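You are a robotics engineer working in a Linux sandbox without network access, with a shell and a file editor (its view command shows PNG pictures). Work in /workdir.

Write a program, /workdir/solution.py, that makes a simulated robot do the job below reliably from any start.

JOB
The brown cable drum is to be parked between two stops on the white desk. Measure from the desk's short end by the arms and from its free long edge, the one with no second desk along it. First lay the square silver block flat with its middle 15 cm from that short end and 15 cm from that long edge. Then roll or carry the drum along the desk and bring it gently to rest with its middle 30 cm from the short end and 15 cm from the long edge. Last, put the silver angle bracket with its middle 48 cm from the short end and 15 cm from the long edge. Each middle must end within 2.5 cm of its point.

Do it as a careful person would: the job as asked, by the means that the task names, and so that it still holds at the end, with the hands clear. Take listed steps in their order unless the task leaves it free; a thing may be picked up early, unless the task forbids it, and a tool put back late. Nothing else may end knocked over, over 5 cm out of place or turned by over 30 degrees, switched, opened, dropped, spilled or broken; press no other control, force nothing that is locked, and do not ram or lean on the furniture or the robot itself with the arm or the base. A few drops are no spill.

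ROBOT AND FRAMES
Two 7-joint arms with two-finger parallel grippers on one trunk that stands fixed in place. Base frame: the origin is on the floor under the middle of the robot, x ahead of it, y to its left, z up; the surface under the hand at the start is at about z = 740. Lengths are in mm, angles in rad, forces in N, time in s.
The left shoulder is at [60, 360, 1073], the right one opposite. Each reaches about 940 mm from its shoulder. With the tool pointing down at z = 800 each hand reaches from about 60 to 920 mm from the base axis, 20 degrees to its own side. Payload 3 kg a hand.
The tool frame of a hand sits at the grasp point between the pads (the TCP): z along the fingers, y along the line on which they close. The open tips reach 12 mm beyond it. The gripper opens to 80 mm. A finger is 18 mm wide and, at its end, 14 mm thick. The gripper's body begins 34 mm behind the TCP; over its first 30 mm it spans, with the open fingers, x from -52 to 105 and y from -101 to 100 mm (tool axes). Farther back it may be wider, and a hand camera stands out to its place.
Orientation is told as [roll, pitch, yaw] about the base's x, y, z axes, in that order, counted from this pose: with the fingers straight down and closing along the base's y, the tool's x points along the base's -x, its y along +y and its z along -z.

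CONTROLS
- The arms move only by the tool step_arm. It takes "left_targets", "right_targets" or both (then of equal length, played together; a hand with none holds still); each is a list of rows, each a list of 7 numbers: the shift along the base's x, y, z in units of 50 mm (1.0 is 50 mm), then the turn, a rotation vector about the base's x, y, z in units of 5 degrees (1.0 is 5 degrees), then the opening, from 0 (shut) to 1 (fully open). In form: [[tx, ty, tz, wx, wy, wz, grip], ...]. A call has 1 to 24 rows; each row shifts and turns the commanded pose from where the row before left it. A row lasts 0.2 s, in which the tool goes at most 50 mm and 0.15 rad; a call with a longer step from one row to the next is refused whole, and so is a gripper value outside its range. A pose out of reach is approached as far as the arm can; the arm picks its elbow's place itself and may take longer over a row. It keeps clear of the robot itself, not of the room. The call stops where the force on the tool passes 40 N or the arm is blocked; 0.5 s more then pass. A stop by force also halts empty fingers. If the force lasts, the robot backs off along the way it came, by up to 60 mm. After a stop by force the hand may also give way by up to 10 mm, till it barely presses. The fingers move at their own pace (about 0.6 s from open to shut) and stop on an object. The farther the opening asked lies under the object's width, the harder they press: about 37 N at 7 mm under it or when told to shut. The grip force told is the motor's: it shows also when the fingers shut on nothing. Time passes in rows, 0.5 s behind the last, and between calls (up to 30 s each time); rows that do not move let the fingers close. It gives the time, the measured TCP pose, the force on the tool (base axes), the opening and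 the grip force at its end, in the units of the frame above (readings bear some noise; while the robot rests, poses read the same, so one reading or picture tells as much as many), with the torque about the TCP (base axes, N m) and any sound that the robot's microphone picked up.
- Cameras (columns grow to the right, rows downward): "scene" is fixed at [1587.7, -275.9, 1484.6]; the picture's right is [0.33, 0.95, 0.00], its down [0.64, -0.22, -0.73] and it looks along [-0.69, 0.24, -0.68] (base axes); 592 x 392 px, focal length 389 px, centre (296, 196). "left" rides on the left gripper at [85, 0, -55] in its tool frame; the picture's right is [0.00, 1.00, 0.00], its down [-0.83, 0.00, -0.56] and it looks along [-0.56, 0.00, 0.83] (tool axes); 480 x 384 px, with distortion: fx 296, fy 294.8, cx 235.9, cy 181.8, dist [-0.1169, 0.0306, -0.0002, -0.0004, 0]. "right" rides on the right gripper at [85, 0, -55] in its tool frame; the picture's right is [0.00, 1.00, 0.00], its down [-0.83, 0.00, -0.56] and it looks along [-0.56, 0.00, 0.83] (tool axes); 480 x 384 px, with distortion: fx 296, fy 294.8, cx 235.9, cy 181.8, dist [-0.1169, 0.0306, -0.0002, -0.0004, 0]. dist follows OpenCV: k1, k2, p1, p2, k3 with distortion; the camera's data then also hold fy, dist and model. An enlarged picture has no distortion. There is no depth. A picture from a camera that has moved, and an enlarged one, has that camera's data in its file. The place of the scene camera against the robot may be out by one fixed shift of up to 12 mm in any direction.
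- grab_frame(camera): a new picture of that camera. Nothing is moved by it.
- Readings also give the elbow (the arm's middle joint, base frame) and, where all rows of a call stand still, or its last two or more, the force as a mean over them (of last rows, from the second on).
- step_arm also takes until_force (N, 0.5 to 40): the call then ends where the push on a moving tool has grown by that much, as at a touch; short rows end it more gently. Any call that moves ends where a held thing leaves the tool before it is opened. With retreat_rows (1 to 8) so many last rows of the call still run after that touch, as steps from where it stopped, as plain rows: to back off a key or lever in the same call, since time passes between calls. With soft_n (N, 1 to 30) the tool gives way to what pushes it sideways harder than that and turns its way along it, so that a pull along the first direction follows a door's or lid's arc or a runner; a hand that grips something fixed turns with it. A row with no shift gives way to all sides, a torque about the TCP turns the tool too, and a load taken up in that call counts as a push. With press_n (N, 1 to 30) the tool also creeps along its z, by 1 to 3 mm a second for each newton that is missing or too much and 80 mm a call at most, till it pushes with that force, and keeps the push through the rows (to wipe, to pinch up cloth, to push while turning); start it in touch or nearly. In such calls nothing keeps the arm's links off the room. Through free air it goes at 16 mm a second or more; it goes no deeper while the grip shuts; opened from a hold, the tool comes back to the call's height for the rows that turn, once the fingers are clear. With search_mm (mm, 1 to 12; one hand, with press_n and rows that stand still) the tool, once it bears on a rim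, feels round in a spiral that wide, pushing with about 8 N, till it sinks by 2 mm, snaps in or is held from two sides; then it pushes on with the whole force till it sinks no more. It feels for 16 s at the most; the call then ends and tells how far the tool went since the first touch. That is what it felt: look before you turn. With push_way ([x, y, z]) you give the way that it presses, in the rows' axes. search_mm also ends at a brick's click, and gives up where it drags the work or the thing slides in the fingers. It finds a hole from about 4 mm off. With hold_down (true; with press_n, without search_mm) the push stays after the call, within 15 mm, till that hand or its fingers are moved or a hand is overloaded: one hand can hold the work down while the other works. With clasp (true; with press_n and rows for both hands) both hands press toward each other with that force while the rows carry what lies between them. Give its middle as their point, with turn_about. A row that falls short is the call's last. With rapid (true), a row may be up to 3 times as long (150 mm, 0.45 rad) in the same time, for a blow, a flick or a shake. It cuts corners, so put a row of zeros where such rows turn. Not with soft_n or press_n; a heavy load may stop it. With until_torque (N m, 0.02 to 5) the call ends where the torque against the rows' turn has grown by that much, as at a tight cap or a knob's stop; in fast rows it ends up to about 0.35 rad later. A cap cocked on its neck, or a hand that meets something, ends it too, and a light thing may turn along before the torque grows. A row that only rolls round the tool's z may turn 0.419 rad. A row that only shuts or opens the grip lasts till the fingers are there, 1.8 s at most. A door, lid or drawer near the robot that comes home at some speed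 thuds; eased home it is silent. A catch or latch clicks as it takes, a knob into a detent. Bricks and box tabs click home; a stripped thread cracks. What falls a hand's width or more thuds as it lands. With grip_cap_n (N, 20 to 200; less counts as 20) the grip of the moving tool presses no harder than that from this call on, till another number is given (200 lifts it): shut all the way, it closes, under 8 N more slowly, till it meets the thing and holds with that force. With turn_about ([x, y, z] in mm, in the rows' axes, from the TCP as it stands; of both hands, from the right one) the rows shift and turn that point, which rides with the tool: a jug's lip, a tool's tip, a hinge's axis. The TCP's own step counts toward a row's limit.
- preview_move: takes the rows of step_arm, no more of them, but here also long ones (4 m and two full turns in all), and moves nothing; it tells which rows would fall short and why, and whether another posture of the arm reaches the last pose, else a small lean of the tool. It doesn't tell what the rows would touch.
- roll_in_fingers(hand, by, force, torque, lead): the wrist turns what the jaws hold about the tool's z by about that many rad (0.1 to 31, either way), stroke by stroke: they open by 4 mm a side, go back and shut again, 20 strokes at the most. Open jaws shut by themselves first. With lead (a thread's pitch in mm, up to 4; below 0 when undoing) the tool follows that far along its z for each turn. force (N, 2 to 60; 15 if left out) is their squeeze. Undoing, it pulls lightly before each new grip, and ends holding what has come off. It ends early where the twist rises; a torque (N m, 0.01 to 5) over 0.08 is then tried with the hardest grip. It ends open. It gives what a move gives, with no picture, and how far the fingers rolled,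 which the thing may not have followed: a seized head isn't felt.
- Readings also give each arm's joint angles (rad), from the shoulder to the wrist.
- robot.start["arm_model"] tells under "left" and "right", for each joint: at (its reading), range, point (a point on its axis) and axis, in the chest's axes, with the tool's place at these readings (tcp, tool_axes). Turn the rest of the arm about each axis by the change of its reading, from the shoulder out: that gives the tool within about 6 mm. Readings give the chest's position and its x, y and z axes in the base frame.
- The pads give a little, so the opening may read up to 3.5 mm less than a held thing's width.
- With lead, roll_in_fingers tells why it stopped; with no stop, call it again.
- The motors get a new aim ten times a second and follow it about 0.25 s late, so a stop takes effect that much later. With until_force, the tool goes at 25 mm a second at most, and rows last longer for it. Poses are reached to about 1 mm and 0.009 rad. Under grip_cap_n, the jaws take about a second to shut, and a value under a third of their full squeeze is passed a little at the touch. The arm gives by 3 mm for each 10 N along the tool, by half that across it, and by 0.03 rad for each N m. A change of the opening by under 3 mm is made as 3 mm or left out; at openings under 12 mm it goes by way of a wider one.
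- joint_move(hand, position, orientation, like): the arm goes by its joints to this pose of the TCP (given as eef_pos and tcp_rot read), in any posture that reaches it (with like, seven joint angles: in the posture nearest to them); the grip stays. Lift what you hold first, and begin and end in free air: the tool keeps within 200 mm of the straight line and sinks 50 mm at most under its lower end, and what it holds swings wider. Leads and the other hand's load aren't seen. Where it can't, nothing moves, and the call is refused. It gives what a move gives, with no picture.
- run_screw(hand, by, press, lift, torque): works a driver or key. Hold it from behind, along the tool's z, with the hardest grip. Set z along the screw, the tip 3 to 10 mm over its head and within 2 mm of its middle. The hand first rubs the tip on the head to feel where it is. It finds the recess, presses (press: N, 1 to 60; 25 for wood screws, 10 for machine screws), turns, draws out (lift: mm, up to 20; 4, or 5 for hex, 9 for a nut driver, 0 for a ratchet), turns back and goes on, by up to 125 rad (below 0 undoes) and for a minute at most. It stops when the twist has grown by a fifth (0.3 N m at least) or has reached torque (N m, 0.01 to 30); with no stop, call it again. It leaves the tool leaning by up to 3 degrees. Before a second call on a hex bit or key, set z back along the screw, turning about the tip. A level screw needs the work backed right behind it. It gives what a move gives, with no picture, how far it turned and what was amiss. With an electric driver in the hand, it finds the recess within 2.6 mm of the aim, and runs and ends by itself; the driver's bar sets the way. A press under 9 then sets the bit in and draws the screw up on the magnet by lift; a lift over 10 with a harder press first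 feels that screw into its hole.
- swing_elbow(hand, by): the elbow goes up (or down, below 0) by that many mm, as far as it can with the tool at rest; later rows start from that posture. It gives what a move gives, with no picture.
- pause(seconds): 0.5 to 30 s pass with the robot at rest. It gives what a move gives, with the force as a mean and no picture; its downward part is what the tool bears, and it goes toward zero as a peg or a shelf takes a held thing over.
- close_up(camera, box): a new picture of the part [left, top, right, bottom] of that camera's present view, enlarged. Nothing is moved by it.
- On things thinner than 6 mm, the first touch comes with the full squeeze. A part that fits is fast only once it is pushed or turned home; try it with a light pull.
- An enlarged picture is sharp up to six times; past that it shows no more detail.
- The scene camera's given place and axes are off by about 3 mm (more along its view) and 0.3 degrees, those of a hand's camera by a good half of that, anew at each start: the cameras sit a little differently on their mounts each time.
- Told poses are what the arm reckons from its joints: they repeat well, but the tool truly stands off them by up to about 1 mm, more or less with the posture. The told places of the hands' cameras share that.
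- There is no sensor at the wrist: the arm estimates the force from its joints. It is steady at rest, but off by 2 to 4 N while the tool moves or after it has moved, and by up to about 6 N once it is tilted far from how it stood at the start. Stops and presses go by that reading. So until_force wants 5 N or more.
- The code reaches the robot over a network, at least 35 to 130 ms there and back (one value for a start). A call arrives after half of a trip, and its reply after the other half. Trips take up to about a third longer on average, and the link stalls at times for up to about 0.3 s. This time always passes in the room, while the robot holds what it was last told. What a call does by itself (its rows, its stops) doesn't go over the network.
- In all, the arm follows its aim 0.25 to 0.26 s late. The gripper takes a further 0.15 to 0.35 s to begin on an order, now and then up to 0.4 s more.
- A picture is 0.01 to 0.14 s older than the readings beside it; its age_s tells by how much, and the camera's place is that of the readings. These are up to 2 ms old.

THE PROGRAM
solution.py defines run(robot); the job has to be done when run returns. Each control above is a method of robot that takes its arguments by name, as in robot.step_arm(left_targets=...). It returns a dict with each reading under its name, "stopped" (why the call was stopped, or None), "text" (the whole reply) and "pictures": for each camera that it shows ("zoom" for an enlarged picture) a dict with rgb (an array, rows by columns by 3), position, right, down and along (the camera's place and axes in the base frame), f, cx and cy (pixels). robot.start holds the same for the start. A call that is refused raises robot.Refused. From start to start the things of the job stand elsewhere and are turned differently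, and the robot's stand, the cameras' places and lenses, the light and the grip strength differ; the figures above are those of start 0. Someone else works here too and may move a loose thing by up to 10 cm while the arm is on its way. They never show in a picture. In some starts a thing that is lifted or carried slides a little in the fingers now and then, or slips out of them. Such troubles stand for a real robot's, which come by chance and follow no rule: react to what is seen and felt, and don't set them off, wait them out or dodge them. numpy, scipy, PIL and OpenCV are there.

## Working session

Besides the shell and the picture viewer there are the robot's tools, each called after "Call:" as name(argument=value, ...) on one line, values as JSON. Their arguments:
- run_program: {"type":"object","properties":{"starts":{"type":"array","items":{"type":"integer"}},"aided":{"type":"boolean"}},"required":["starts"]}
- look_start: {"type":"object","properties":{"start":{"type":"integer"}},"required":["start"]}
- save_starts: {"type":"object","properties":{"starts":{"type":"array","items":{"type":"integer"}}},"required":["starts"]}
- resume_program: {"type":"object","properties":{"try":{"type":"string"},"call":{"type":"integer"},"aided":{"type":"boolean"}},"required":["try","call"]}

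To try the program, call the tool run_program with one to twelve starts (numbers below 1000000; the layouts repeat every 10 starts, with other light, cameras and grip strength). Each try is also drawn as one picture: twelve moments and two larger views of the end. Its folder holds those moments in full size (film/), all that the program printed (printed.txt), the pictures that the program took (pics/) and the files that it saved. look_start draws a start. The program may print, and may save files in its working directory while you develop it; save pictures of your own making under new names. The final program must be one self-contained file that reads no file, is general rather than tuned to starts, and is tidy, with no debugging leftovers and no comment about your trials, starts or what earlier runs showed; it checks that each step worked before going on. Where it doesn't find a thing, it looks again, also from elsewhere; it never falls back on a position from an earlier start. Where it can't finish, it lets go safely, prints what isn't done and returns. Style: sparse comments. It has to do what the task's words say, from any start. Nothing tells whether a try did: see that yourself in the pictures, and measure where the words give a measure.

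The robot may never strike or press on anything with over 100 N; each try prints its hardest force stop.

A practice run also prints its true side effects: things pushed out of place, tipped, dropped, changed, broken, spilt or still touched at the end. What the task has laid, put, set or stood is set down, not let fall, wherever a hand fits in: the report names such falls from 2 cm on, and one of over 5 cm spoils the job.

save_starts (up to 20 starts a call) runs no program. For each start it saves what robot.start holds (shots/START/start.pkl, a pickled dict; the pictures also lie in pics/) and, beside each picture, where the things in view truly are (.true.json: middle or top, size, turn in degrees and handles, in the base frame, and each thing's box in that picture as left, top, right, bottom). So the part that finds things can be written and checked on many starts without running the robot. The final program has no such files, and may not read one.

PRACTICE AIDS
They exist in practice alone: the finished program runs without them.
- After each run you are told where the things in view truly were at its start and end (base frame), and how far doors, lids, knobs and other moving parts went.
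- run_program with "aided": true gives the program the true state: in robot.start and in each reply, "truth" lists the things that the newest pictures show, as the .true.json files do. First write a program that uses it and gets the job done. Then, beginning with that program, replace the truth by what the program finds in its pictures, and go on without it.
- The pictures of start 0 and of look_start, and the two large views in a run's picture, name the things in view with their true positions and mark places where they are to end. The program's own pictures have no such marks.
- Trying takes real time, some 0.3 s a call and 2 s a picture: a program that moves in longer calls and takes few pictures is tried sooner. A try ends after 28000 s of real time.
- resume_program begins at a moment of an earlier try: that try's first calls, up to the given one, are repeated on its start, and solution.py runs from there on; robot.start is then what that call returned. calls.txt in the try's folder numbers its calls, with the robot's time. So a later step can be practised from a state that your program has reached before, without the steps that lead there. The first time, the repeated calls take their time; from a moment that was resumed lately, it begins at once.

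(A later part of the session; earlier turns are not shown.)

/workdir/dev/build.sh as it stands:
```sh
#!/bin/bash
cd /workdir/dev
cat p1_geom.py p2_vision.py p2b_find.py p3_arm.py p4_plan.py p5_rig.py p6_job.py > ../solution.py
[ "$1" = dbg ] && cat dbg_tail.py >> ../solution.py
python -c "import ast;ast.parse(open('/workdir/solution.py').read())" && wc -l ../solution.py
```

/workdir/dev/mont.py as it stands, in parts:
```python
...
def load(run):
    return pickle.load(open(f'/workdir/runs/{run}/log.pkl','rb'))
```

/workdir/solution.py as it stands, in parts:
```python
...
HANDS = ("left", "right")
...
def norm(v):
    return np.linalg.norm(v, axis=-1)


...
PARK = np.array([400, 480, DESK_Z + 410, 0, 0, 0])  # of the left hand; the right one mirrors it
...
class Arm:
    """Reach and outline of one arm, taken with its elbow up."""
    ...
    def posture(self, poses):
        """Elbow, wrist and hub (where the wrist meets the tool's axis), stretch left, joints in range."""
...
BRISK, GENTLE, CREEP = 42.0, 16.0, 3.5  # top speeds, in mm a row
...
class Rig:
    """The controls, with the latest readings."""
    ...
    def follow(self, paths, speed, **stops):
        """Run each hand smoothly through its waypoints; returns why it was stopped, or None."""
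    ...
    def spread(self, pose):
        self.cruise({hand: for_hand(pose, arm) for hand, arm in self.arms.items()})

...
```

View /workdir/runs/018_start79/film.png

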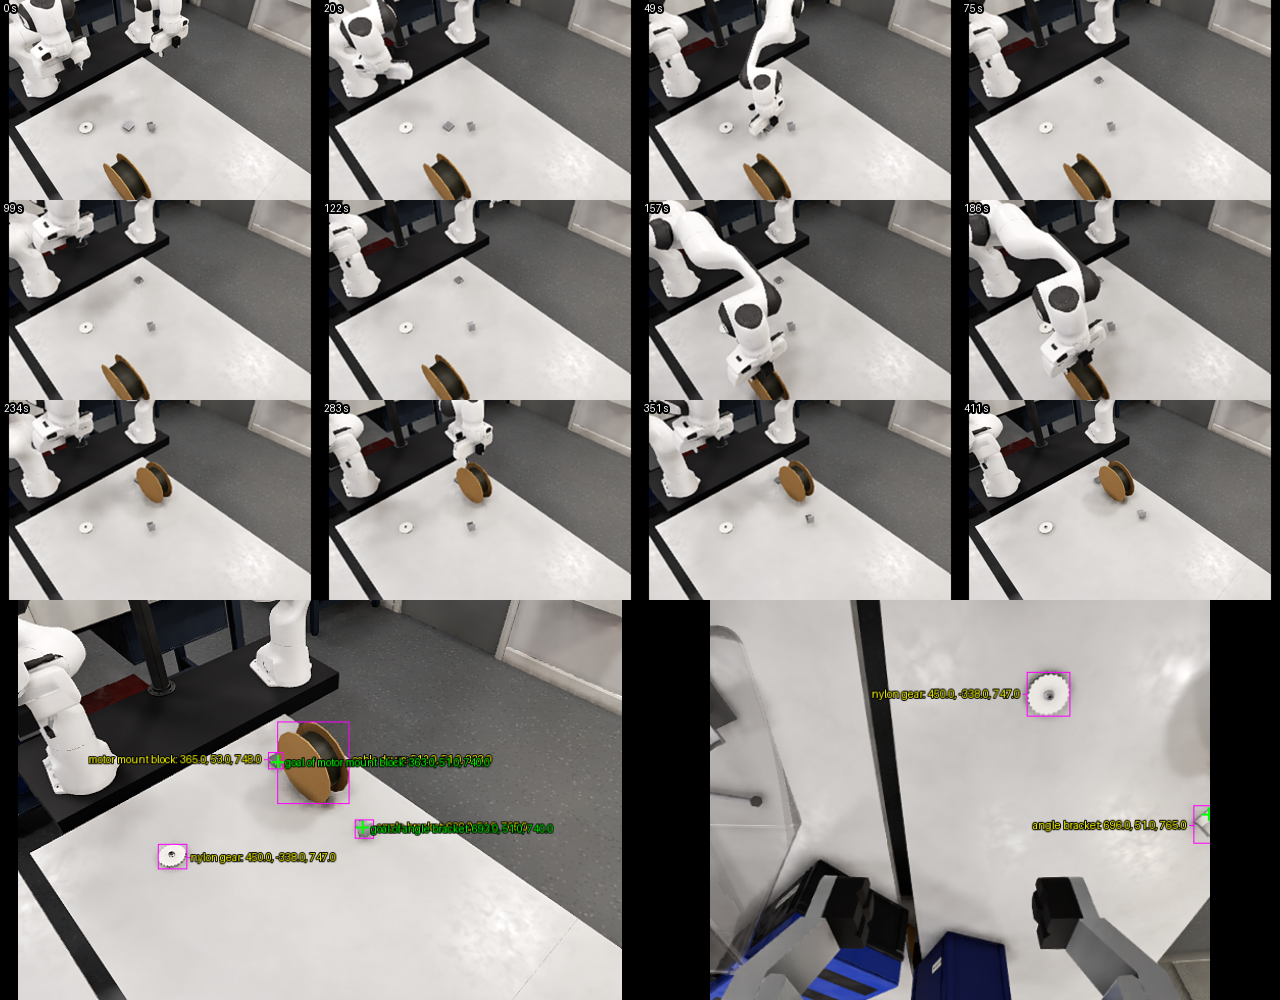

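```bash
cd /workdir/dev && cat > t_post.py <<'E'
import sys,glob,pickle,numpy as np
sys.path.insert(0,'/workdir')
src=open('/workdir/solution.py').read().split("\n_run = run")[0]
exec(src)
for pre in sys.argv[1:]:
  for run_ in sorted(glob.glob(f'/workdir/runs/{pre}*')):
    try: log=pickle.load(open(run_+'/log.pkl','rb'))
    except Exception: continue
    st=log[0][2]; s=run_.split('/')[-1]
    for h in HANDS:
        arm=Arm(h,st); Q=[];D=[];E=[]
        for n,kw,r in log:
            if h+'_joint angles' in r and h+'_eef_pos' in r:
                q=np.array(r[h+'_joint angles']); Q.append(q)
                pose=np.r_[r[h+'_eef_pos'],r[h+'_tcp_rot']]
                D.append(norm(arm.posture(pose)[0]-r[h+'_elbow'])); E.append(r[h+'_elbow'][2])
        Q=np.array(Q)
        s+=f" | {h[0]} q0 {Q[:,0].min():5.1f}..{Q[:,0].max():4.1f} q2 {Q[:,2].min():5.1f}..{Q[:,2].max():4.1f} q4 {np.abs(Q[:,4]).max():3.1f} dElb {max(D):4.0f} zmin {min(E):5.0f}"
    print(s)
E
python t_post.py 016 017 018; python - <<'E'
import pickle
st=pickle.load(open('/workdir/runs/018_start79/log.pkl','rb'))[0][2]
import pprint; pprint.pprint(st['arm_model'])
E
```

```text
016_start37 | l q0  -0.2.. 0.4 q2  -0.2.. 0.2 q4 0.2 dElb   47 zmin  1197 | r q0  -0.5.. 0.2 q2  -0.0.. 0.5 q4 0.3 dElb   53 zmin  1193
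016_start49 | l q0  -0.1.. 0.6 q2  -0.3.. 0.5 q4 0.4 dElb   78 zmin  1139 | r q0  -0.5.. 0.6 q2  -0.1.. 0.7 q4 0.3 dElb   77 zmin  1092
016_start51 | l q0  -0.1.. 0.4 q2  -0.2.. 0.2 q4 0.2 dElb   54 zmin  1196 | r q0  -0.8.. 0.2 q2  -0.0.. 0.7 q4 0.4 dElb   94 zmin  1180
016_start54 | l q0  -2.4.. 0.4 q2  -0.2.. 2.4 q4 0.9 dElb  250 zmin  1097 | r q0  -0.1.. 0.6 q2  -0.2.. 0.4 q4 0.2 dElb   46 zmin  1374
016_start57 | l q0  -0.1.. 0.5 q2  -0.3.. 0.1 q4 0.2 dElb   63 zmin  1201 | r q0  -0.4.. 0.2 q2  -0.0.. 0.4 q4 0.3 dElb   42 zmin  1197
016_start59 | l q0  -0.0.. 0.6 q2  -0.2.. 0.5 q4 0.5 dElb   58 zmin  1139 | r q0  -0.4.. 0.6 q2  -0.1.. 0.6 q4 0.2 dElb   68 zmin  1094
016_start60 | l q0  -0.2.. 0.6 q2  -0.2.. 0.1 q4 0.1 dElb   51 zmin  1197 | r q0  -0.2.. 0.3 q2  -0.1.. 0.2 q4 0.2 dElb   26 zmin  1240
016_start61 | l q0  -0.1.. 0.4 q2  -0.2.. 0.2 q4 0.2 dElb   45 zmin  1195 | r q0  -0.6.. 0.3 q2  -0.0.. 0.5 q4 0.2 dElb   53 zmin  1194
016_start62 | l q0  -0.1.. 0.9 q2  -0.6.. 0.2 q4 0.4 dElb  154 zmin  1256 | r q0  -1.1.. 0.4 q2   0.0.. 1.1 q4 0.6 dElb  201 zmin  1119
016_start63 | l q0  -0.1.. 0.7 q2  -0.5.. 0.2 q4 0.6 dElb   89 zmin  1158 | r q0  -0.2.. 0.8 q2  -0.4.. 0.2 q4 0.3 dElb  111 zmin  1141
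016_start64 | l q0  -2.4.. 0.4 q2  -0.2.. 2.4 q4 0.9 dElb  262 zmin  1088 | r q0  -0.0.. 0.6 q2  -0.4.. 0.4 q4 0.3 dElb  100 zmin  1364
016_start65 | l q0  -0.0.. 0.6 q2  -0.4.. 0.1 q4 0.5 dElb   98 zmin  1138 | r q0  -0.6.. 0.6 q2  -0.2.. 0.5 q4 0.5 dElb   65 zmin  1197
017_start66 | l q0  -0.0.. 0.7 q2  -0.4.. 0.1 q4 0.6 dElb  110 zmin  1144 | r q0  -0.2.. 0.2 q2  -0.1.. 0.2 q4 0.2 dElb   29 zmin  1122
017_start67 | l q0  -0.1.. 0.5 q2  -0.3.. 0.1 q4 0.2 dElb   60 zmin  1200 | r q0  -0.5.. 0.2 q2  -0.0.. 0.4 q4 0.3 dElb   44 zmin  1193
017_start68 | l q0  -0.9.. 0.4 q2  -0.2.. 0.7 q4 0.6 dElb  102 zmin  1123 | r q0  -0.3.. 0.5 q2  -0.3.. 0.5 q4 0.2 dElb   77 zmin  1235
017_start69 | l q0  -0.1.. 0.6 q2  -0.2.. 0.5 q4 0.5 dElb   63 zmin  1138 | r q0  -0.4.. 0.6 q2  -0.1.. 0.6 q4 0.2 dElb   70 zmin  1091
017_start70 | l q0  -0.1.. 0.5 q2  -0.4.. 0.1 q4 0.3 dElb   90 zmin  1200 | r q0  -0.4.. 0.3 q2  -0.1.. 0.4 q4 0.3 dElb   48 zmin  1247
017_start71 | l q0   0.0.. 0.5 q2  -0.3.. 0.1 q4 0.2 dElb   71 zmin  1201 | r q0  -0.5.. 0.3 q2  -0.1.. 0.3 q4 0.2 dElb   41 zmin  1198
017_start72 | l q0   0.2.. 0.8 q2  -0.5.. 0.5 q4 0.3 dElb  130 zmin  1254 | r q0  -0.9.. 0.4 q2  -0.2.. 0.9 q4 0.5 dElb  144 zmin  1131
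017_start73 | l q0  -0.1.. 0.6 q2  -0.5.. 0.1 q4 0.6 dElb   94 zmin  1154 | r q0  -0.4.. 0.5 q2  -0.0.. 0.3 q4 0.2 dElb   38 zmin  1172
017_start74 | l q0  -2.4.. 0.5 q2  -0.2.. 2.4 q4 0.8 dElb  243 zmin  1096 | r q0  -0.1.. 0.6 q2  -0.4.. 0.5 q4 0.2 dElb   95 zmin  1344
017_start75 | l q0  -0.1.. 0.6 q2  -0.3.. 0.1 q4 0.5 dElb   83 zmin  1135 | r q0  -0.9.. 0.4 q2  -0.0.. 0.7 q4 0.7 dElb  103 zmin  1179
017_start76 | l q0  -0.1.. 0.6 q2  -0.4.. 0.1 q4 0.6 dElb   76 zmin  1143 | r q0  -0.2.. 0.2 q2  -0.1.. 0.2 q4 0.3 dElb   31 zmin  1124
017_start77 | l q0  -0.1.. 0.5 q2  -0.2.. 0.1 q4 0.1 dElb   55 zmin  1199 | r q0  -0.4.. 0.2 q2  -0.1.. 0.4 q4 0.3 dElb   42 zmin  1201
018_start78 | l q0  -0.5.. 0.6 q2  -0.4.. 0.6 q4 0.3 dElb   85 zmin  1126 | r q0  -0.3.. 0.5 q2  -0.4.. 0.4 q4 0.3 dElb   90 zmin  1226
018_start79 | l q0  -0.0.. 0.7 q2  -0.4.. 0.4 q4 0.4 dElb  109 zmin  1141 | r q0  -0.1.. 2.9 q2  -2.2.. 0.6 q4 1.5 dElb  340 zmin  1017
018_start80 | l q0  -0.1.. 0.5 q2  -0.2.. 0.1 q4 0.2 dElb   53 zmin  1200 | r q0  -0.3.. 0.3 q2  -0.1.. 0.2 q4 0.2 dElb   31 zmin  1238
018_start81 | l q0  -0.1.. 0.5 q2  -0.2.. 0.2 q4 0.1 dElb   47 zmin  1198 | r q0  -0.5.. 0.3 q2  -0.2.. 0.4 q4 0.2 dElb   42 zmin  1199
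018_start82 | l q0   0.1.. 1.1 q2  -0.7.. 0.1 q4 0.5 dElb  205 zmin  1258 | r q0  -2.4.. 0.2 q2   0.0.. 2.4 q4 0.7 dElb  236 zmin  1119
018_start83 | l q0   0.0.. 0.7 q2  -0.6.. 0.1 q4 0.7 dElb   96 zmin  1158 | r q0  -0.4.. 0.6 q2  -0.1.. 0.3 q4 0.3 dElb   41 zmin  1199
018_start84 | l q0  -2.4.. 0.4 q2  -0.2.. 2.4 q4 0.8 dElb  245 zmin  1099 | r q0  -0.1.. 0.7 q2  -0.3.. 0.2 q4 0.2 dElb   78 zmin  1230
018_start85 | l q0  -0.1.. 0.6 q2  -0.4.. 0.1 q4 0.5 dElb   90 zmin  1132 | r q0  -0.5.. 0.7 q2  -0.3.. 0.3 q4 0.3 dElb   64 zmin  1198
018_start86 | l q0  -0.1.. 0.6 q2  -0.4.. 0.1 q4 0.5 dElb   85 zmin  1148 | r q0  -0.2.. 0.2 q2  -0.1.. 0.3 q4 0.2 dElb   30 zmin  1109
018_start87 | l q0  -0.1.. 0.5 q2  -0.2.. 0.1 q4 0.1 dElb   55 zmin  1195 | r q0  -0.6.. 0.1 q2   0.0.. 0.5 q4 0.4 dElb   61 zmin  1175
018_start88 | l q0  -0.4.. 0.7 q2  -0.4.. 0.5 q4 0.3 dElb   92 zmin  1131 | r q0  -0.3.. 0.5 q2  -0.2.. 0.4 q4 0.2 dElb   43 zmin  1232
018_start89 | l q0  -0.1.. 0.6 q2  -0.2.. 0.5 q4 0.5 dElb   60 zmin  1135 | r q0  -0.1.. 0.8 q2  -0.4.. 0.6 q4 0.3 dElb   89 zmin  1098
{'left': {'at': [0.38345,
                 0.03072,
                 0.09896,
                 2.18393,
                 -0.00611,
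                 0.92886,
                 0.48415],
          'axis': [[0.0, 0.0, -1.0],
                   [0.3741, 0.9274, 0.0],
                   [-0.0285, 0.0115, -0.9995],
                   [0.4639, 0.8859, -0.003],
                   [-0.7077, 0.3726, 0.6002],
                   [0.4671, 0.8842, 0.0019],
                   [0.0007, -0.0025, 1.0]],
          'point': [[60.0, 360.0, 0.0],
                    [60.0, 360.0, 0.0],
                    [69.0, 356.4, 315.9],
                    [142.1, 318.1, 313.3],
                    [457.8, 152.2, 148.8],
                    [457.8, 152.2, 148.8],
                    [535.5, 111.4, 41.7]],
          'range': [[-2.86234, 2.86234],
                    [-1.72788, 1.72788],
                    [-2.86234, 2.86234],
                    [0.10472, 3.03687],
                    [-2.86234, 2.86234],
                    [-0.57596, 3.12414],
                    [-3.64774, 2.07694]],
          'slides': [False, False, False, False, False, False, False],
          'tcp': [535.5, 111.6, -58.3],
          'tool_axes': [[-1.0, 0.002, 0.0007],
                        [0.002, 1.0, 0.0025],
                        [-0.0007, 0.0025, -1.0]]},
 'right': {'at': [-0.00192,
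                  -0.51487,
                  0.07767,
                  2.5782,
                  0.04294,
                  1.07792,
                  0.0452],
           'axis': [[0.0, 0.0, 1.0],
                    [0.0019, 1.0, 0.0],
                    [-0.4924, 0.001, 0.8704],
                    [-0.0656, 0.9971, -0.0382],
                    [0.8798, 0.0397, -0.4737],
                    [-0.0453, 0.999, -0.0003],
                    [-0.0006, -0.0003, -1.0]],
           'point': [[60.0, -360.0, 0.0],
                     [60.0, -360.0, 0.0],
                     [-95.6, -359.7, 275.0],
                     [-24.0, -353.4, 315.5],
                     [352.7, -332.9, 206.2],
                     [352.7, -332.9, 206.2],
                     [440.5, -328.9, 99.2]],
           'range': [[-2.86234, 2.86234],
                     [-1.72788, 1.72788],
                     [-2.86234, 2.86234],
                     [0.10472, 3.03687],
                     [-2.86234, 2.86234],
                     [-0.57596, 3.12414],
                     [-3.64774, 2.07694]],
           'slides': [False, False, False, False, False, False, False],
           'tcp': [440.5, -328.9, -0.8],
           'tool_axes': [[-1.0, -0.0001, 0.0006],
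                         [-0.0001, 1.0, -0.0003],
                         [-0.0006, -0.0003, -1.0]]}}
```

```bash
cd /workdir/runs && grep "right n=" 018_start79/notes.txt | sed 's/.*\(\[[0-9]*\] t=[0-9.]*\).*right n=[0-9]* \(\[[^]]*\] \[[^]]*\]\).*q=\(\[[^]]*\]\).*/\1 \2 \3/' | head -100
```

```text
[1] t=2.6 [430, -300, 1180] [0, 25, 0] [0.0, -0.3, 0.1, 2.1, 0.1, 1.8, 0.1]
[4] t=5.0 [600, -250, 1150] [0, 6, 0] [0.0, 0.0, 0.1, 1.8, 0.0, 1.4, 0.2]
[15] t=16.8 [388, -346, 1120] [0, 11, 0] [-0.0, -0.6, 0.0, 2.5, 0.0, 1.5, 0.0]
[17] t=20.3 [421, -328, 1020] [0, 12, -45] [-0.1, -0.4, 0.1, 2.6, 0.2, 1.1, 0.7]
[19] t=24.3 [641, -101, 1020] [0, 11, -45] [0.1, 0.4, 0.3, 1.7, 0.1, 1.1, 1.2]
[21] t=29.0 [285, 132, 1020] [0, 11, -45] [0.4, 0.0, 0.6, 2.2, 0.2, 0.9, 1.7]
[23] t=35.8 [400, -480, 1150] [0, 0, 0] [0.1, -0.7, -0.4, 2.5, -0.2, 1.3, -0.1]
[43] t=78.6 [827, -381, 999] [0, 0, 0] [0.1, 0.8, -0.3, 1.0, 0.2, 1.3, -0.1]
[45] t=80.0 [827, -382, 964] [0, 0, 0] [0.1, 0.8, -0.2, 1.1, 0.2, 1.2, -0.1]
[47] t=81.2 [827, -381, 965] [0, 0, 0] [0.1, 0.8, -0.2, 1.1, 0.2, 1.2, -0.1]
[48] t=84.2 [827, -381, 908] [0, 0, 0] [0.1, 0.9, -0.2, 1.1, 0.2, 1.1, -0.1]
[49] t=86.0 [827, -380, 909] [0, 0, 0] [0.1, 0.9, -0.2, 1.1, 0.2, 1.1, -0.1]
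[51] t=88.2 [827, -382, 935] [0, 0, 0] [0.1, 0.9, -0.3, 1.1, 0.2, 1.2, -0.1]
[53] t=90.0 [827, -382, 935] [0, 0, 0] [0.1, 0.9, -0.3, 1.1, 0.2, 1.2, -0.1]
[54] t=91.9 [827, -382, 935] [0, 0, 0] [0.1, 0.9, -0.3, 1.1, 0.2, 1.2, -0.1]
[55] t=93.7 [827, -381, 990] [0, 0, 0] [0.1, 0.8, -0.3, 1.0, 0.2, 1.3, -0.1]
[56] t=94.8 [827, -382, 1000] [0, 0, 0] [0.1, 0.8, -0.3, 1.0, 0.2, 1.3, -0.1]
[57] t=98.6 [430, -300, 1180] [0, 25, 0] [0.4, -0.3, -0.2, 2.1, 0.0, 1.8, 0.2]
[60] t=101.0 [600, -250, 1150] [0, 6, 0] [0.4, 0.0, -0.2, 1.8, 0.0, 1.4, 0.2]
[69] t=110.2 [390, -346, 1120] [0, 12, 0] [0.3, -0.6, -0.2, 2.5, -0.1, 1.5, 0.2]
[71] t=113.7 [422, -326, 1020] [0, 12, -45] [0.2, -0.4, -0.2, 2.6, 0.1, 1.1, 0.8]
[73] t=117.1 [400, -480, 1151] [0, 0, 0] [0.2, -0.7, -0.4, 2.5, -0.3, 1.3, -0.1]
[77] t=131.4 [829, -390, 1000] [0, 0, 0] [0.2, 0.9, -0.4, 1.0, 0.3, 1.3, -0.1]
[79] t=132.7 [829, -389, 964] [0, 0, 0] [0.2, 0.9, -0.3, 1.1, 0.3, 1.3, -0.1]
[81] t=134.0 [827, -389, 964] [0, 0, 0] [0.2, 0.9, -0.3, 1.1, 0.3, 1.3, -0.2]
[82] t=135.3 [826, -390, 959] [0, 0, 0] [0.2, 0.9, -0.3, 1.1, 0.3, 1.2, -0.2]
[83] t=139.5 [827, -389, 948] [0, 0, 0] [0.2, 0.9, -0.4, 1.1, 0.3, 1.2, -0.2]
[84] t=141.6 [826, -390, 962] [0, 0, 0] [0.2, 0.9, -0.4, 1.1, 0.3, 1.2, -0.2]
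[87] t=145.2 [826, -390, 1000] [0, 0, 0] [0.2, 0.8, -0.4, 1.0, 0.3, 1.3, -0.2]
[89] t=146.5 [826, -390, 964] [0, 0, 0] [0.2, 0.9, -0.4, 1.1, 0.3, 1.2, -0.2]
[91] t=147.8 [827, -390, 964] [0, 0, 0] [0.2, 0.9, -0.4, 1.1, 0.3, 1.2, -0.2]
[92] t=150.7 [826, -389, 909] [0, 0, 0] [0.2, 0.9, -0.3, 1.1, 0.3, 1.1, -0.2]
[93] t=153.1 [826, -388, 909] [0, 0, 0] [0.2, 0.9, -0.3, 1.1, 0.3, 1.1, -0.2]
[95] t=155.3 [827, -390, 936] [0, 0, 0] [0.2, 0.9, -0.4, 1.1, 0.3, 1.2, -0.2]
[97] t=157.1 [827, -389, 935] [0, 0, 0] [0.2, 0.9, -0.3, 1.1, 0.3, 1.2, -0.2]
[98] t=158.9 [827, -390, 935] [0, 0, 0] [0.2, 0.9, -0.3, 1.1, 0.3, 1.2, -0.2]
[99] t=160.8 [827, -390, 990] [0, 0, 0] [0.2, 0.9, -0.3, 1.0, 0.3, 1.3, -0.1]
[100] t=164.8 [430, -300, 1180] [0, 25, 0] [0.5, -0.3, -0.3, 2.1, -0.0, 1.8, 0.2]
[103] t=167.1 [600, -250, 1150] [0, 6, 0] [0.5, 0.0, -0.3, 1.8, 0.0, 1.4, 0.2]
[110] t=173.1 [400, -480, 1150] [0, 0, 0] [0.2, -0.7, -0.5, 2.5, -0.3, 1.4, -0.1]
[115] t=186.4 [828, -390, 1000] [0, 0, 0] [0.2, 0.9, -0.4, 1.0, 0.3, 1.3, -0.2]
[117] t=187.7 [828, -389, 964] [0, 0, 0] [0.2, 0.9, -0.4, 1.1, 0.4, 1.3, -0.2]
[119] t=189.0 [825, -389, 964] [0, 0, 0] [0.2, 0.9, -0.4, 1.1, 0.4, 1.3, -0.2]
[120] t=190.2 [824, -390, 958] [0, 0, 0] [0.2, 0.9, -0.4, 1.1, 0.4, 1.2, -0.2]
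[121] t=194.3 [825, -389, 948] [0, 0, 0] [0.2, 0.9, -0.4, 1.1, 0.4, 1.2, -0.2]
[122] t=196.3 [824, -390, 962] [0, 0, 0] [0.2, 0.9, -0.4, 1.1, 0.4, 1.2, -0.2]
[125] t=200.0 [824, -390, 1001] [0, 0, 0] [0.2, 0.8, -0.4, 1.0, 0.3, 1.3, -0.2]
[127] t=201.3 [824, -390, 964] [0, 0, 0] [0.2, 0.9, -0.4, 1.1, 0.3, 1.2, -0.2]
[129] t=202.6 [827, -389, 964] [0, 0, 0] [0.2, 0.9, -0.4, 1.1, 0.3, 1.3, -0.2]
[130] t=205.5 [827, -390, 910] [0, 0, 0] [0.2, 0.9, -0.4, 1.1, 0.4, 1.2, -0.2]
[131] t=207.3 [827, -389, 910] [0, 0, 0] [0.2, 0.9, -0.4, 1.1, 0.3, 1.2, -0.2]
[133] t=208.7 [826, -390, 933] [0, 0, 0] [0.2, 0.9, -0.4, 1.1, 0.3, 1.2, -0.2]
[135] t=211.5 [749, -331, 934] [0, 0, 0] [0.4, 0.6, -0.5, 1.6, 0.3, 1.0, -0.1]
[137] t=214.3 [670, -274, 935] [0, 0, 0] [0.6, 0.4, -0.5, 2.0, 0.2, 0.8, -0.0]
[139] t=217.0 [592, -216, 934] [0, 0, 0] [0.7, 0.2, -0.5, 2.2, 0.1, 0.8, 0.2]
[141] t=219.8 [513, -157, 934] [0, 0, 0] [0.8, 0.1, -0.4, 2.4, 0.0, 0.7, 0.4]
[143] t=222.6 [513, -53, 934] [0, 0, 0] [1.0, 0.2, -0.4, 2.2, 0.1, 0.7, 0.5]
[145] t=225.4 [514, 52, 937] [0, 0, 0] [1.0, 0.4, -0.3, 2.0, 0.1, 0.8, 0.6]
[147] t=227.3 [514, 53, 937] [0, 0, 0] [1.0, 0.4, -0.3, 2.0, 0.1, 0.8, 0.6]
[148] t=229.0 [514, 52, 937] [0, 0, 0] [1.0, 0.4, -0.3, 2.0, 0.1, 0.8, 0.6]
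[149] t=230.8 [514, 52, 992] [0, 0, 0] [1.0, 0.3, -0.3, 1.9, 0.1, 1.0, 0.7]
[150] t=234.5 [430, -301, 1181] [0, 25, 0] [0.8, -0.4, -0.5, 2.1, -0.1, 1.8, 0.3]
[153] t=236.8 [600, -250, 1150] [0, 6, 0] [0.7, 0.0, -0.6, 1.8, 0.0, 1.4, 0.2]
[157] t=241.1 [399, -480, 1149] [0, 0, 0] [0.5, -0.8, -0.6, 2.4, -0.4, 1.4, 0.1]
[168] t=256.1 [394, -341, 1120] [0, 12, 0] [0.6, -0.6, -0.5, 2.5, -0.2, 1.5, 0.3]
[170] t=259.6 [307, -483, 1120] [0, -9, 45] [0.5, -1.4, -0.7, 2.7, -0.6, 1.6, -0.6]
[173] t=264.2 [400, -480, 1149] [0, 0, 0] [0.5, -0.8, -0.6, 2.4, -0.5, 1.4, 0.1]
[205] t=312.6 [537, -299, 1075] [0, -5, 77] [1.2, -0.5, -1.0, 2.3, -0.4, 1.1, -0.9]
[206] t=316.5 [674, -118, 1000] [0, -10, 154] [2.7, -0.8, -2.0, 1.5, -0.6, 1.3, -2.0]
[209] t=319.2 [675, -117, 822] [0, -10, 154] [2.7, -1.0, -2.2, 1.6, -0.8, 1.1, -1.9]
[211] t=320.7 [678, -123, 822] [0, -10, 154] [2.7, -1.0, -2.2, 1.6, -0.8, 1.1, -1.9]
[212] t=323.6 [669, -118, 767] [0, -10, 153] [2.7, -1.2, -2.2, 1.6, -0.9, 1.0, -1.9]
[213] t=325.6 [669, -118, 767] [0, -10, 153] [2.7, -1.2, -2.2, 1.6, -0.9, 1.0, -1.9]
[214] t=326.9 [669, -119, 792] [0, -10, 153] [2.7, -1.1, -2.2, 1.6, -0.9, 1.1, -1.9]
[215] t=329.5 [696, -20, 792] [0, -10, 152] [2.9, -1.7, -1.6, 1.2, -1.5, 1.6, -1.7]
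[216] t=331.8 [696, -22, 778] [0, -10, 151] [2.9, -1.7, -1.6, 1.2, -1.5, 1.5, -1.7]
[217] t=333.6 [696, -23, 767] [0, -10, 151] [2.9, -1.7, -1.6, 1.2, -1.5, 1.5, -1.7]
[218] t=335.5 [696, -23, 767] [0, -10, 151] [2.9, -1.7, -1.6, 1.2, -1.5, 1.5, -1.7]
[219] t=337.3 [705, -29, 820] [0, -10, 151] [2.9, -1.6, -1.7, 1.2, -1.3, 1.5, -1.7]
[220] t=339.1 [705, -30, 941] [0, -10, 151] [2.9, -1.4, -1.6, 1.2, -1.2, 1.6, -1.7]
[221] t=339.9 [706, -30, 952] [0, -10, 151] [2.9, -1.4, -1.6, 1.2, -1.2, 1.6, -1.7]
[222] t=340.8 [706, -33, 964] [0, -10, 150] [2.9, -1.4, -1.6, 1.2, -1.2, 1.6, -1.7]
[223] t=341.6 [707, -34, 973] [0, -10, 150] [2.9, -1.3, -1.6, 1.2, -1.2, 1.7, -1.7]
[224] t=342.4 [707, -34, 982] [0, -10, 150] [2.9, -1.3, -1.6, 1.2, -1.2, 1.7, -1.7]
[225] t=343.5 [707, -37, 991] [0, -10, 150] [2.9, -1.3, -1.6, 1.2, -1.1, 1.6, -1.7]
[226] t=347.3 [569, -169, 1085] [0, 8, 75] [2.2, -0.9, -1.4, 1.9, -0.9, 1.6, -0.3]
[227] t=351.2 [430, -300, 1180] [0, 25, 0] [1.6, -0.8, -1.0, 2.0, -0.4, 1.9, 0.7]
[230] t=353.5 [601, -250, 1150] [0, 6, 0] [2.0, -0.6, -1.5, 1.8, -0.6, 1.6, 0.6]
[234] t=357.8 [399, -480, 1150] [0, 0, 0] [1.0, -1.2, -0.8, 2.4, -0.8, 1.7, 0.4]
[241] t=371.0 [554, -255, 1075] [0, -5, 76] [1.8, -1.1, -1.3, 2.2, -1.0, 1.5, -0.4]
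[242] t=376.4 [708, -31, 1000] [0, -10, 152] [0.8, 0.8, -0.6, 1.1, 0.5, 1.4, -2.4]
[245] t=379.2 [708, -30, 821] [0, -10, 152] [0.8, 1.0, -0.5, 1.2, 0.6, 1.1, -2.5]
[247] t=380.7 [704, -27, 821] [0, -10, 153] [0.8, 1.0, -0.5, 1.3, 0.6, 1.1, -2.5]
[248] t=383.6 [695, -22, 767] [0, -10, 153] [0.8, 1.1, -0.5, 1.3, 0.7, 1.1, -2.5]
[249] t=385.5 [695, -23, 768] [0, -10, 153] [0.8, 1.1, -0.5, 1.3, 0.7, 1.1, -2.5]
[250] t=386.7 [696, -23, 792] [0, -10, 153] [0.8, 1.0, -0.5, 1.3, 0.7, 1.1, -2.5]
[251] t=388.7 [714, 40, 792] [0, -10, 150] [0.7, 1.2, -0.5, 0.9, 0.6, 1.2, -2.3]
[252] t=391.9 [714, 40, 767] [0, -10, 150] [0.7, 1.3, -0.4, 0.9, 0.6, 1.2, -2.3]
[253] t=393.5 [714, 40, 767] [0, -10, 150] [0.7, 1.3, -0.4, 0.9, 0.6, 1.2, -2.3]
[254] t=395.3 [722, 35, 821] [0, -10, 150] [0.7, 1.2, -0.4, 0.9, 0.6, 1.3, -2.3]
```

```bash
cd /workdir/runs && f(){ grep "$2 n=\|PLAN" $1/notes.txt | sed "s/.*\(\[[0-9]*\] t=[0-9.]*\).*$2 n=[0-9]* \(\[[^]]*\] \[[^]]*\]\) F[^q]*q=\(\[[^]]*\]\).*/\1 \2 \3/" | cut -c1-200; }; f 016_start54 left; echo; f 018_start82 right
```

```text
[1] t=2.2 [430, 300, 1180] [0, 25, 0] [0.1, -0.3, 0.0, 2.1, 0.1, 1.8, 0.1]
[4] t=4.4 [600, 250, 1149] [0, 6, 0] [0.1, 0.0, 0.1, 1.8, 0.0, 1.4, 0.2]
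[12] t=11.9 [400, 480, 1150] [0, 0, 0] [-0.1, -0.6, -0.2, 2.5, -0.1, 1.3, -0.2]
  PLAN block left open=66 pick=[456.0, -16.0, 754.0] [0.0, 0.0, 21.0] place=[363.0, 6.0, 754.0] [0.0, 0.0, 0.0] via=[] cost=0.7 clutter=[[455.0, -190.0]] corner=[207.7, 160.5] yaw=0.1
[18] t=29.8 [456, -16, 1000] [0, 0, 20] [0.2, 0.1, 0.6, 2.2, -0.1, 0.9, 1.2]
[22] t=32.9 [456, -16, 810] [0, 0, 21] [0.3, 0.5, 0.4, 2.2, -0.4, 0.5, 1.4]
[24] t=34.2 [453, -18, 809] [0, 0, 21] [0.3, 0.5, 0.4, 2.2, -0.4, 0.5, 1.4]
[25] t=37.0 [453, -19, 755] [0, 0, 20] [0.4, 0.6, 0.3, 2.2, -0.5, 0.4, 1.4]
[26] t=39.0 [453, -19, 755] [0, 0, 20] [0.4, 0.6, 0.3, 2.2, -0.5, 0.4, 1.4]
[27] t=40.2 [452, -18, 780] [0, 0, 20] [0.4, 0.6, 0.3, 2.2, -0.4, 0.4, 1.4]
[28] t=43.0 [363, 5, 779] [0, 0, 0] [0.4, 0.4, 0.4, 2.4, -0.6, 0.3, 1.3]
[29] t=45.9 [363, 5, 755] [0, 0, 0] [0.4, 0.5, 0.3, 2.4, -0.6, 0.3, 1.3]
[30] t=47.7 [363, 6, 755] [0, 0, 0] [0.4, 0.5, 0.3, 2.4, -0.6, 0.3, 1.3]
[31] t=49.5 [363, 6, 810] [0, 0, 0] [0.3, 0.4, 0.5, 2.5, -0.4, 0.4, 1.2]
  PLAN drum left open=80 pick=[640.0, -28.0, 909.0] [0.0, 0.0, 0.0] place=[513.0, 6.0, 909.0] [0.0, 0.0, 0.0] via=[] cost=0.0 clutter=[[455.0, -190.0]] corner=[207.7, 160.5] yaw=0.1
[33] t=52.1 [363, 5, 1001] [0, 0, 0] [0.2, -0.2, 0.7, 2.4, 0.2, 0.9, 0.7]
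[34] t=54.8 [640, -26, 999] [0, 0, 0] [0.2, 0.6, 0.5, 1.5, -0.3, 1.1, 0.8]
[37] t=56.4 [640, -28, 964] [0, 0, 0] [0.2, 0.6, 0.5, 1.5, -0.3, 1.1, 0.8]
[39] t=57.7 [640, -27, 964] [0, 0, 0] [0.2, 0.6, 0.5, 1.5, -0.3, 1.1, 0.8]
[40] t=60.6 [639, -26, 910] [0, 0, 0] [0.2, 0.7, 0.5, 1.6, -0.4, 1.0, 0.8]
[41] t=62.4 [639, -26, 910] [0, 0, 0] [0.2, 0.7, 0.5, 1.6, -0.4, 1.0, 0.8]
[43] t=63.8 [640, -26, 933] [0, 0, 0] [0.2, 0.7, 0.5, 1.6, -0.3, 1.0, 0.8]
[45] t=65.9 [577, -10, 935] [0, 0, 0] [0.1, 0.5, 0.6, 1.9, -0.3, 0.9, 0.8]
[47] t=68.0 [513, 6, 934] [0, 0, 0] [0.1, 0.3, 0.6, 2.1, -0.2, 0.8, 0.8]
[49] t=71.1 [513, 6, 910] [0, 0, 0] [0.1, 0.4, 0.6, 2.1, -0.3, 0.7, 0.9]
[50] t=72.9 [513, 6, 910] [0, 0, 0] [0.1, 0.4, 0.6, 2.1, -0.3, 0.7, 0.9]
[51] t=74.7 [512, 7, 965] [0, 0, 0] [0.1, 0.2, 0.6, 2.1, -0.2, 0.9, 0.8]
  PLAN bracket left open=36 pick=[797.0, 105.0, 767.0] [0.0, -10.0, 62.0] place=[693.0, 30.0, 767.0] [0.0, -10.0, -180.0] via=[[763.0, 105.0, 792.0]] cost=1.9 clutter=[[455.0, -190.0]] corner=[207.7, 
[54] t=79.5 [512, 6, 999] [0, 0, 0] [0.0, 0.2, 0.6, 2.1, -0.1, 0.9, 0.8]
[55] t=82.7 [793, 96, 1001] [0, -10, 62] [0.3, 0.9, 0.2, 0.9, -0.4, 1.3, 1.6]
[57] t=85.2 [793, 97, 822] [0, -10, 62] [0.3, 1.1, 0.2, 1.1, -0.4, 1.0, 1.6]
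[59] t=86.7 [793, 93, 821] [0, -10, 62] [0.3, 1.1, 0.2, 1.0, -0.4, 1.1, 1.6]
[60] t=89.5 [797, 102, 767] [0, -10, 62] [0.3, 1.2, 0.2, 1.0, -0.4, 1.0, 1.6]
[61] t=91.5 [797, 102, 767] [0, -10, 62] [0.3, 1.2, 0.2, 1.0, -0.4, 1.0, 1.6]
[62] t=93.0 [797, 101, 792] [0, -10, 62] [0.3, 1.1, 0.2, 1.0, -0.4, 1.0, 1.6]
[63] t=98.0 [792, 102, 792] [0, -10, 22] [0.1, 1.1, 0.3, 1.2, -0.5, 0.8, 1.0]
[64] t=103.0 [785, 102, 792] [0, -10, -19] [-0.0, 1.1, 0.5, 1.3, -0.6, 0.7, 0.3]
[65] t=108.0 [779, 102, 793] [0, -10, -59] [-0.1, 1.1, 0.7, 1.3, -0.7, 0.8, -0.4]
[66] t=113.0 [774, 103, 793] [0, -10, -99] [-0.2, 1.2, 0.8, 1.2, -0.7, 1.0, -1.2]
[67] t=118.0 [767, 104, 793] [0, -10, -140] [-0.2, 1.3, 0.9, 1.0, -0.8, 1.2, -1.9]
[68] t=123.0 [762, 105, 793] [0, -10, -180] [-0.1, 1.3, 0.9, 0.9, -0.8, 1.4, -2.5]
[69] t=125.7 [694, 30, 792] [0, -10, -180] [-0.1, 1.2, 0.9, 1.2, -0.9, 1.3, -2.3]
[70] t=128.7 [694, 30, 767] [0, -10, -180] [-0.1, 1.3, 0.9, 1.2, -0.9, 1.2, -2.3]
[71] t=130.5 [694, 30, 767] [0, -10, -180] [-0.1, 1.3, 0.9, 1.2, -0.9, 1.2, -2.3]
[72] t=132.3 [703, 30, 821] [0, -10, -180] [-0.1, 1.2, 0.9, 1.2, -0.8, 1.3, -2.3]
[75] t=135.0 [703, 30, 1000] [0, -10, -180] [-0.1, 1.0, 1.0, 1.1, -0.7, 1.6, -2.4]
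[76] t=137.6 [559, 58, 1020] [0, -8, -135] [-0.7, 0.6, 1.3, 2.0, -0.4, 1.1, -1.5]
[78] t=139.9 [378, 29, 1020] [0, 12, -135] [-1.2, 0.4, 2.1, 2.4, -0.6, 1.1, -1.1]
[80] t=143.6 [388, 254, 1085] [0, 6, -67] [-1.9, 0.9, 2.4, 2.6, -0.6, 1.4, -0.3]
[81] t=147.0 [399, 479, 1149] [0, 0, 0] [-2.4, 1.0, 2.4, 2.4, -0.6, 1.5, 0.3]

[2] t=2.0 [524, -414, 1000] [0, 0, 0] [-0.1, -0.1, 0.0, 2.4, 0.0, 0.9, -0.1]
[3] t=4.8 [430, -299, 1181] [0, 25, 0] [-0.0, -0.3, 0.1, 2.1, 0.1, 1.8, 0.1]
[6] t=7.2 [601, -250, 1149] [0, 6, 0] [0.0, 0.0, 0.2, 1.8, 0.0, 1.4, 0.2]
[18] t=21.4 [575, -206, 1120] [0, -8, 90] [0.1, -0.1, 0.2, 2.1, 0.2, 1.1, -1.4]
[21] t=25.6 [468, -131, 1120] [0, -9, 135] [0.2, -0.3, 0.2, 2.2, 0.2, 1.2, -2.0]
  PLAN block left open=66 pick=[572.0, 16.0, 754.0] [0.0, 0.0, -44.0] place=[366.0, -52.0, 754.0] [0.0, 0.0, 0.0] via=[] cost=0.2 clutter=[[375.0, -305.0]] corner=[210.8, 102.5] yaw=0.2
[23] t=29.7 [434, -305, 1136] [0, -5, 68] [-0.1, -0.6, 0.2, 2.5, 0.2, 1.2, -1.2]
[24] t=33.1 [400, -480, 1150] [0, 0, 0] [-0.5, -0.6, 0.1, 2.5, 0.1, 1.3, -0.4]
  PLAN drum right open=80 pick=[621.0, -364.0, 909.0] [0.0, 0.0, 0.0] place=[516.0, -51.0, 909.0] [0.0, 0.0, 0.0] via=[] cost=0.0 clutter=[[375.0, -305.0]] corner=[210.8, 102.5] yaw=0.2
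[42] t=70.5 [622, -363, 1000] [0, 0, 0] [-0.4, 0.1, 0.4, 2.1, -0.1, 0.9, 0.0]
[44] t=71.8 [621, -365, 964] [0, 0, 0] [-0.4, 0.2, 0.4, 2.1, -0.1, 0.8, 0.1]
[46] t=73.1 [623, -363, 964] [0, 0, 0] [-0.4, 0.2, 0.4, 2.1, -0.1, 0.8, 0.1]
[47] t=76.0 [623, -363, 909] [0, 0, 0] [-0.4, 0.3, 0.4, 2.2, -0.2, 0.7, 0.1]
[48] t=77.8 [623, -364, 909] [0, 0, 0] [-0.4, 0.3, 0.4, 2.2, -0.2, 0.7, 0.1]
[50] t=79.2 [623, -364, 934] [0, 0, 0] [-0.4, 0.2, 0.4, 2.2, -0.1, 0.8, 0.1]
[52] t=81.6 [597, -286, 934] [0, 0, 0] [-0.3, 0.2, 0.4, 2.2, -0.1, 0.7, 0.2]
[54] t=84.0 [570, -207, 934] [0, 0, 0] [-0.2, 0.2, 0.5, 2.3, -0.1, 0.7, 0.4]
[56] t=86.3 [542, -129, 933] [0, 0, 0] [-0.1, 0.2, 0.6, 2.3, -0.2, 0.7, 0.6]
[58] t=88.7 [516, -52, 934] [0, 0, 0] [-0.0, 0.2, 0.6, 2.2, -0.2, 0.8, 0.7]
[60] t=92.0 [516, -51, 909] [0, 0, 0] [0.0, 0.3, 0.6, 2.2, -0.3, 0.7, 0.8]
[61] t=93.6 [516, -51, 909] [0, 0, 0] [0.0, 0.3, 0.6, 2.2, -0.3, 0.7, 0.8]
[62] t=95.5 [516, -51, 964] [0, 0, 0] [-0.0, 0.2, 0.6, 2.2, -0.1, 0.8, 0.7]
  PLAN bracket right open=56 pick=[840.0, -192.0, 767.0] [0.0, -10.0, 30.0] place=[717.0, -62.0, 767.0] [0.0, -10.0, 150.0] via=[] cost=2.1 clutter=[[375.0, -305.0]] corner=[210.8, 102.5] yaw=0.2
[65] t=99.8 [516, -52, 1001] [0, 0, 0] [-0.0, 0.1, 0.6, 2.2, -0.1, 0.9, 0.6]
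[66] t=103.0 [832, -196, 999] [0, -10, 30] [-0.1, 0.8, 0.5, 1.1, -0.4, 1.1, -0.2]
[68] t=105.5 [832, -196, 822] [0, -10, 30] [-0.1, 1.1, 0.4, 1.2, -0.4, 0.8, -0.1]
[70] t=107.7 [831, -198, 821] [0, -10, 20] [-0.0, 1.0, 0.4, 1.2, -0.4, 0.8, 0.0]
[71] t=110.6 [841, -195, 767] [0, -10, 19] [0.0, 1.2, 0.3, 1.1, -0.4, 0.8, 0.0]
[72] t=112.5 [841, -195, 767] [0, -10, 19] [0.0, 1.2, 0.3, 1.1, -0.4, 0.8, 0.0]
[73] t=113.7 [840, -194, 792] [0, -10, 19] [-0.0, 1.1, 0.4, 1.1, -0.4, 0.8, 0.0]
[74] t=117.9 [810, -161, 792] [0, -10, 52] [-0.1, 1.1, 0.5, 1.2, -0.5, 0.8, -0.5]
[75] t=122.1 [779, -128, 792] [0, -10, 85] [-0.2, 1.1, 0.6, 1.3, -0.5, 0.9, -1.0]
[76] t=126.4 [747, -96, 792] [0, -10, 118] [-0.2, 1.2, 0.8, 1.3, -0.6, 1.0, -1.5]
[77] t=130.6 [716, -63, 792] [0, -10, 151] [-0.1, 1.2, 0.8, 1.3, -0.7, 1.1, -1.9]
[78] t=133.6 [716, -63, 767] [0, -10, 151] [-0.1, 1.2, 0.8, 1.3, -0.7, 1.1, -1.9]
[79] t=135.6 [716, -63, 767] [0, -10, 151] [-0.1, 1.2, 0.8, 1.3, -0.7, 1.1, -1.9]
[80] t=137.5 [725, -67, 821] [0, -10, 151] [-0.1, 1.1, 0.8, 1.3, -0.7, 1.2, -2.0]
[83] t=140.4 [724, -68, 1000] [0, -10, 151] [-0.2, 0.9, 0.9, 1.2, -0.5, 1.4, -2.0]
[84] t=142.3 [571, -101, 1020] [0, -9, 135] [-0.7, 0.4, 1.2, 2.0, -0.3, 1.1, -1.7]
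[86] t=144.8 [387, -67, 1020] [0, 12, 135] [-1.4, 0.4, 2.3, 2.5, -0.6, 1.0, -1.1]
[88] t=148.5 [393, -274, 1085] [0, 6, 68] [-2.0, 0.8, 2.4, 2.6, -0.6, 1.4, -0.4]
[89] t=151.9 [400, -480, 1150] [0, 0, 0] [-2.4, 0.9, 2.4, 2.4, -0.6, 1.5, 0.2]
```

```bash
cd /workdir/dev && cat > exp_elb.py <<'E'


def run(robot):
    rig = Rig(robot); out = []
    def show(tag, hand):
        r = rig.reading; p = rig.pose(hand); m = rig.arms[hand].posture(p)[0]
        out.append(f"{tag:28s} t={r['clock']:.1f} {p[:3].round().tolist()} {np.degrees(p[3:]).round().tolist()} q={np.round(r[hand+'_joint angles'],2).tolist()} elbow-model={np.round(r[hand+'_elbow']-m).tolist()} stop={r['stopped']}")
        open('notes.txt', 'w').write('\n'.join(out) + '\n')
    def swing(hand, by=300):
        try:
            rig.reading = robot.swing_elbow(hand=hand, by=by); show(f'swing {by}', hand); out.append('      ' + rig.reading['text'][:200].replace('\n', ' '))
        except robot.Refused as e:
            out.append(f'refused {e}')
    def jm(hand, pose, like):
        try:
            rig.reading = robot.joint_move(hand=hand, position=pose[:3].tolist(), orientation=pose[3:].tolist(), like=like); show('joint_move', hand); out.append('      ' + rig.reading['text'][:200].replace('\n', ' '))
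        except robot.Refused as e:
            out.append(f'refused {e}')
    rig.spread(PARK); hand = 'left'; arm = rig.arms[hand]; show('park', hand)
    swing(hand)
    def go(*p):
        p = np.array(p, float); p[3:] = np.radians(p[3:]); rig.follow({hand: [p]}, BRISK); show('go', hand)
    go(456, -16, 1000, 0, 0, 20); swing(hand)
    go(760, 96, 1000, 0, -10, 62); swing(hand)
    go(760, 96, 1000, 0, -10, -60); swing(hand)
    go(700, 30, 1000, 0, -10, -180); swing(hand); swing(hand)
    go(559, 58, 1020, 0, -8, -135)
    go(378, 29, 1020, 0, 12, -135)
    go(400, 480, 1150, 0, 0, 0); swing(hand)
    # drift without swings
    go(456, -16, 1000, 0, 0, 20); go(760, 96, 1000, 0, -10, 62); go(700, 30, 1000, 0, -10, -180); go(559, 58, 1020, 0, -8, -135); go(378, 29, 1020, 0, 12, -135)
    go(400, 480, 1150, 0, 0, 0)
    jm(hand, rig.pose(hand), [0, -0.6, 0, 2.4, 0, 1.3, 0])
    go(456, -16, 1000, 0, 0, 20); go(760, 96, 1000, 0, -10, 62); go(700, 30, 1000, 0, -10, -180)
    q = np.array(rig.reading[hand + '_joint angles']); q[0] += q[2]; q[2] = q[4] = 0
    jm(hand, rig.pose(hand), q.tolist())
    go(760, 96, 1000, 0, -10, 62); go(700, 30, 1000, 0, -10, -180); go(559, 58, 1020, 0, -8, -135); swing(hand); go(378, 29, 1020, 0, 12, -135); swing(hand)
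    go(400, 480, 1150, 0, 0, 0); swing(hand)
    open('notes.txt', 'w').write('\n'.join(out) + '\n')
E
./build.sh && cat exp_elb.py >> ../solution.py
```

```text
1261 ../solution.py
```

Call:
run_program(starts=[54], aided=true)

```text
start 54: the program ran to its end; ended at 139 s after 47 calls; force stops 0; side effects: none; picture: runs/019_start54/film.png
truly, at the start (base frame, mm): motor mount block middle [456.0, -18.0, 748.0], turned -159.0 degrees; white desk top [700.0, -200.0, 740.0], turned 0.0 degrees; cable drum middle [642.0, -28.0, 838.0], turned 0.0 degrees; angle bracket middle [779.0, 115.0, 765.0], turned 62.0 degrees; nylon gear middle [450.0, -185.0, 747.0], turned 0.0 degrees
truly, at the end (base frame, mm): motor mount block middle [456.0, -18.0, 748.0], turned -159.0 degrees; white desk top [700.0, -200.0, 740.0], turned 0.0 degrees; cable drum middle [642.0, -28.0, 838.0], turned 0.0 degrees; angle bracket middle [779.0, 115.0, 765.0], turned 62.0 degrees
```

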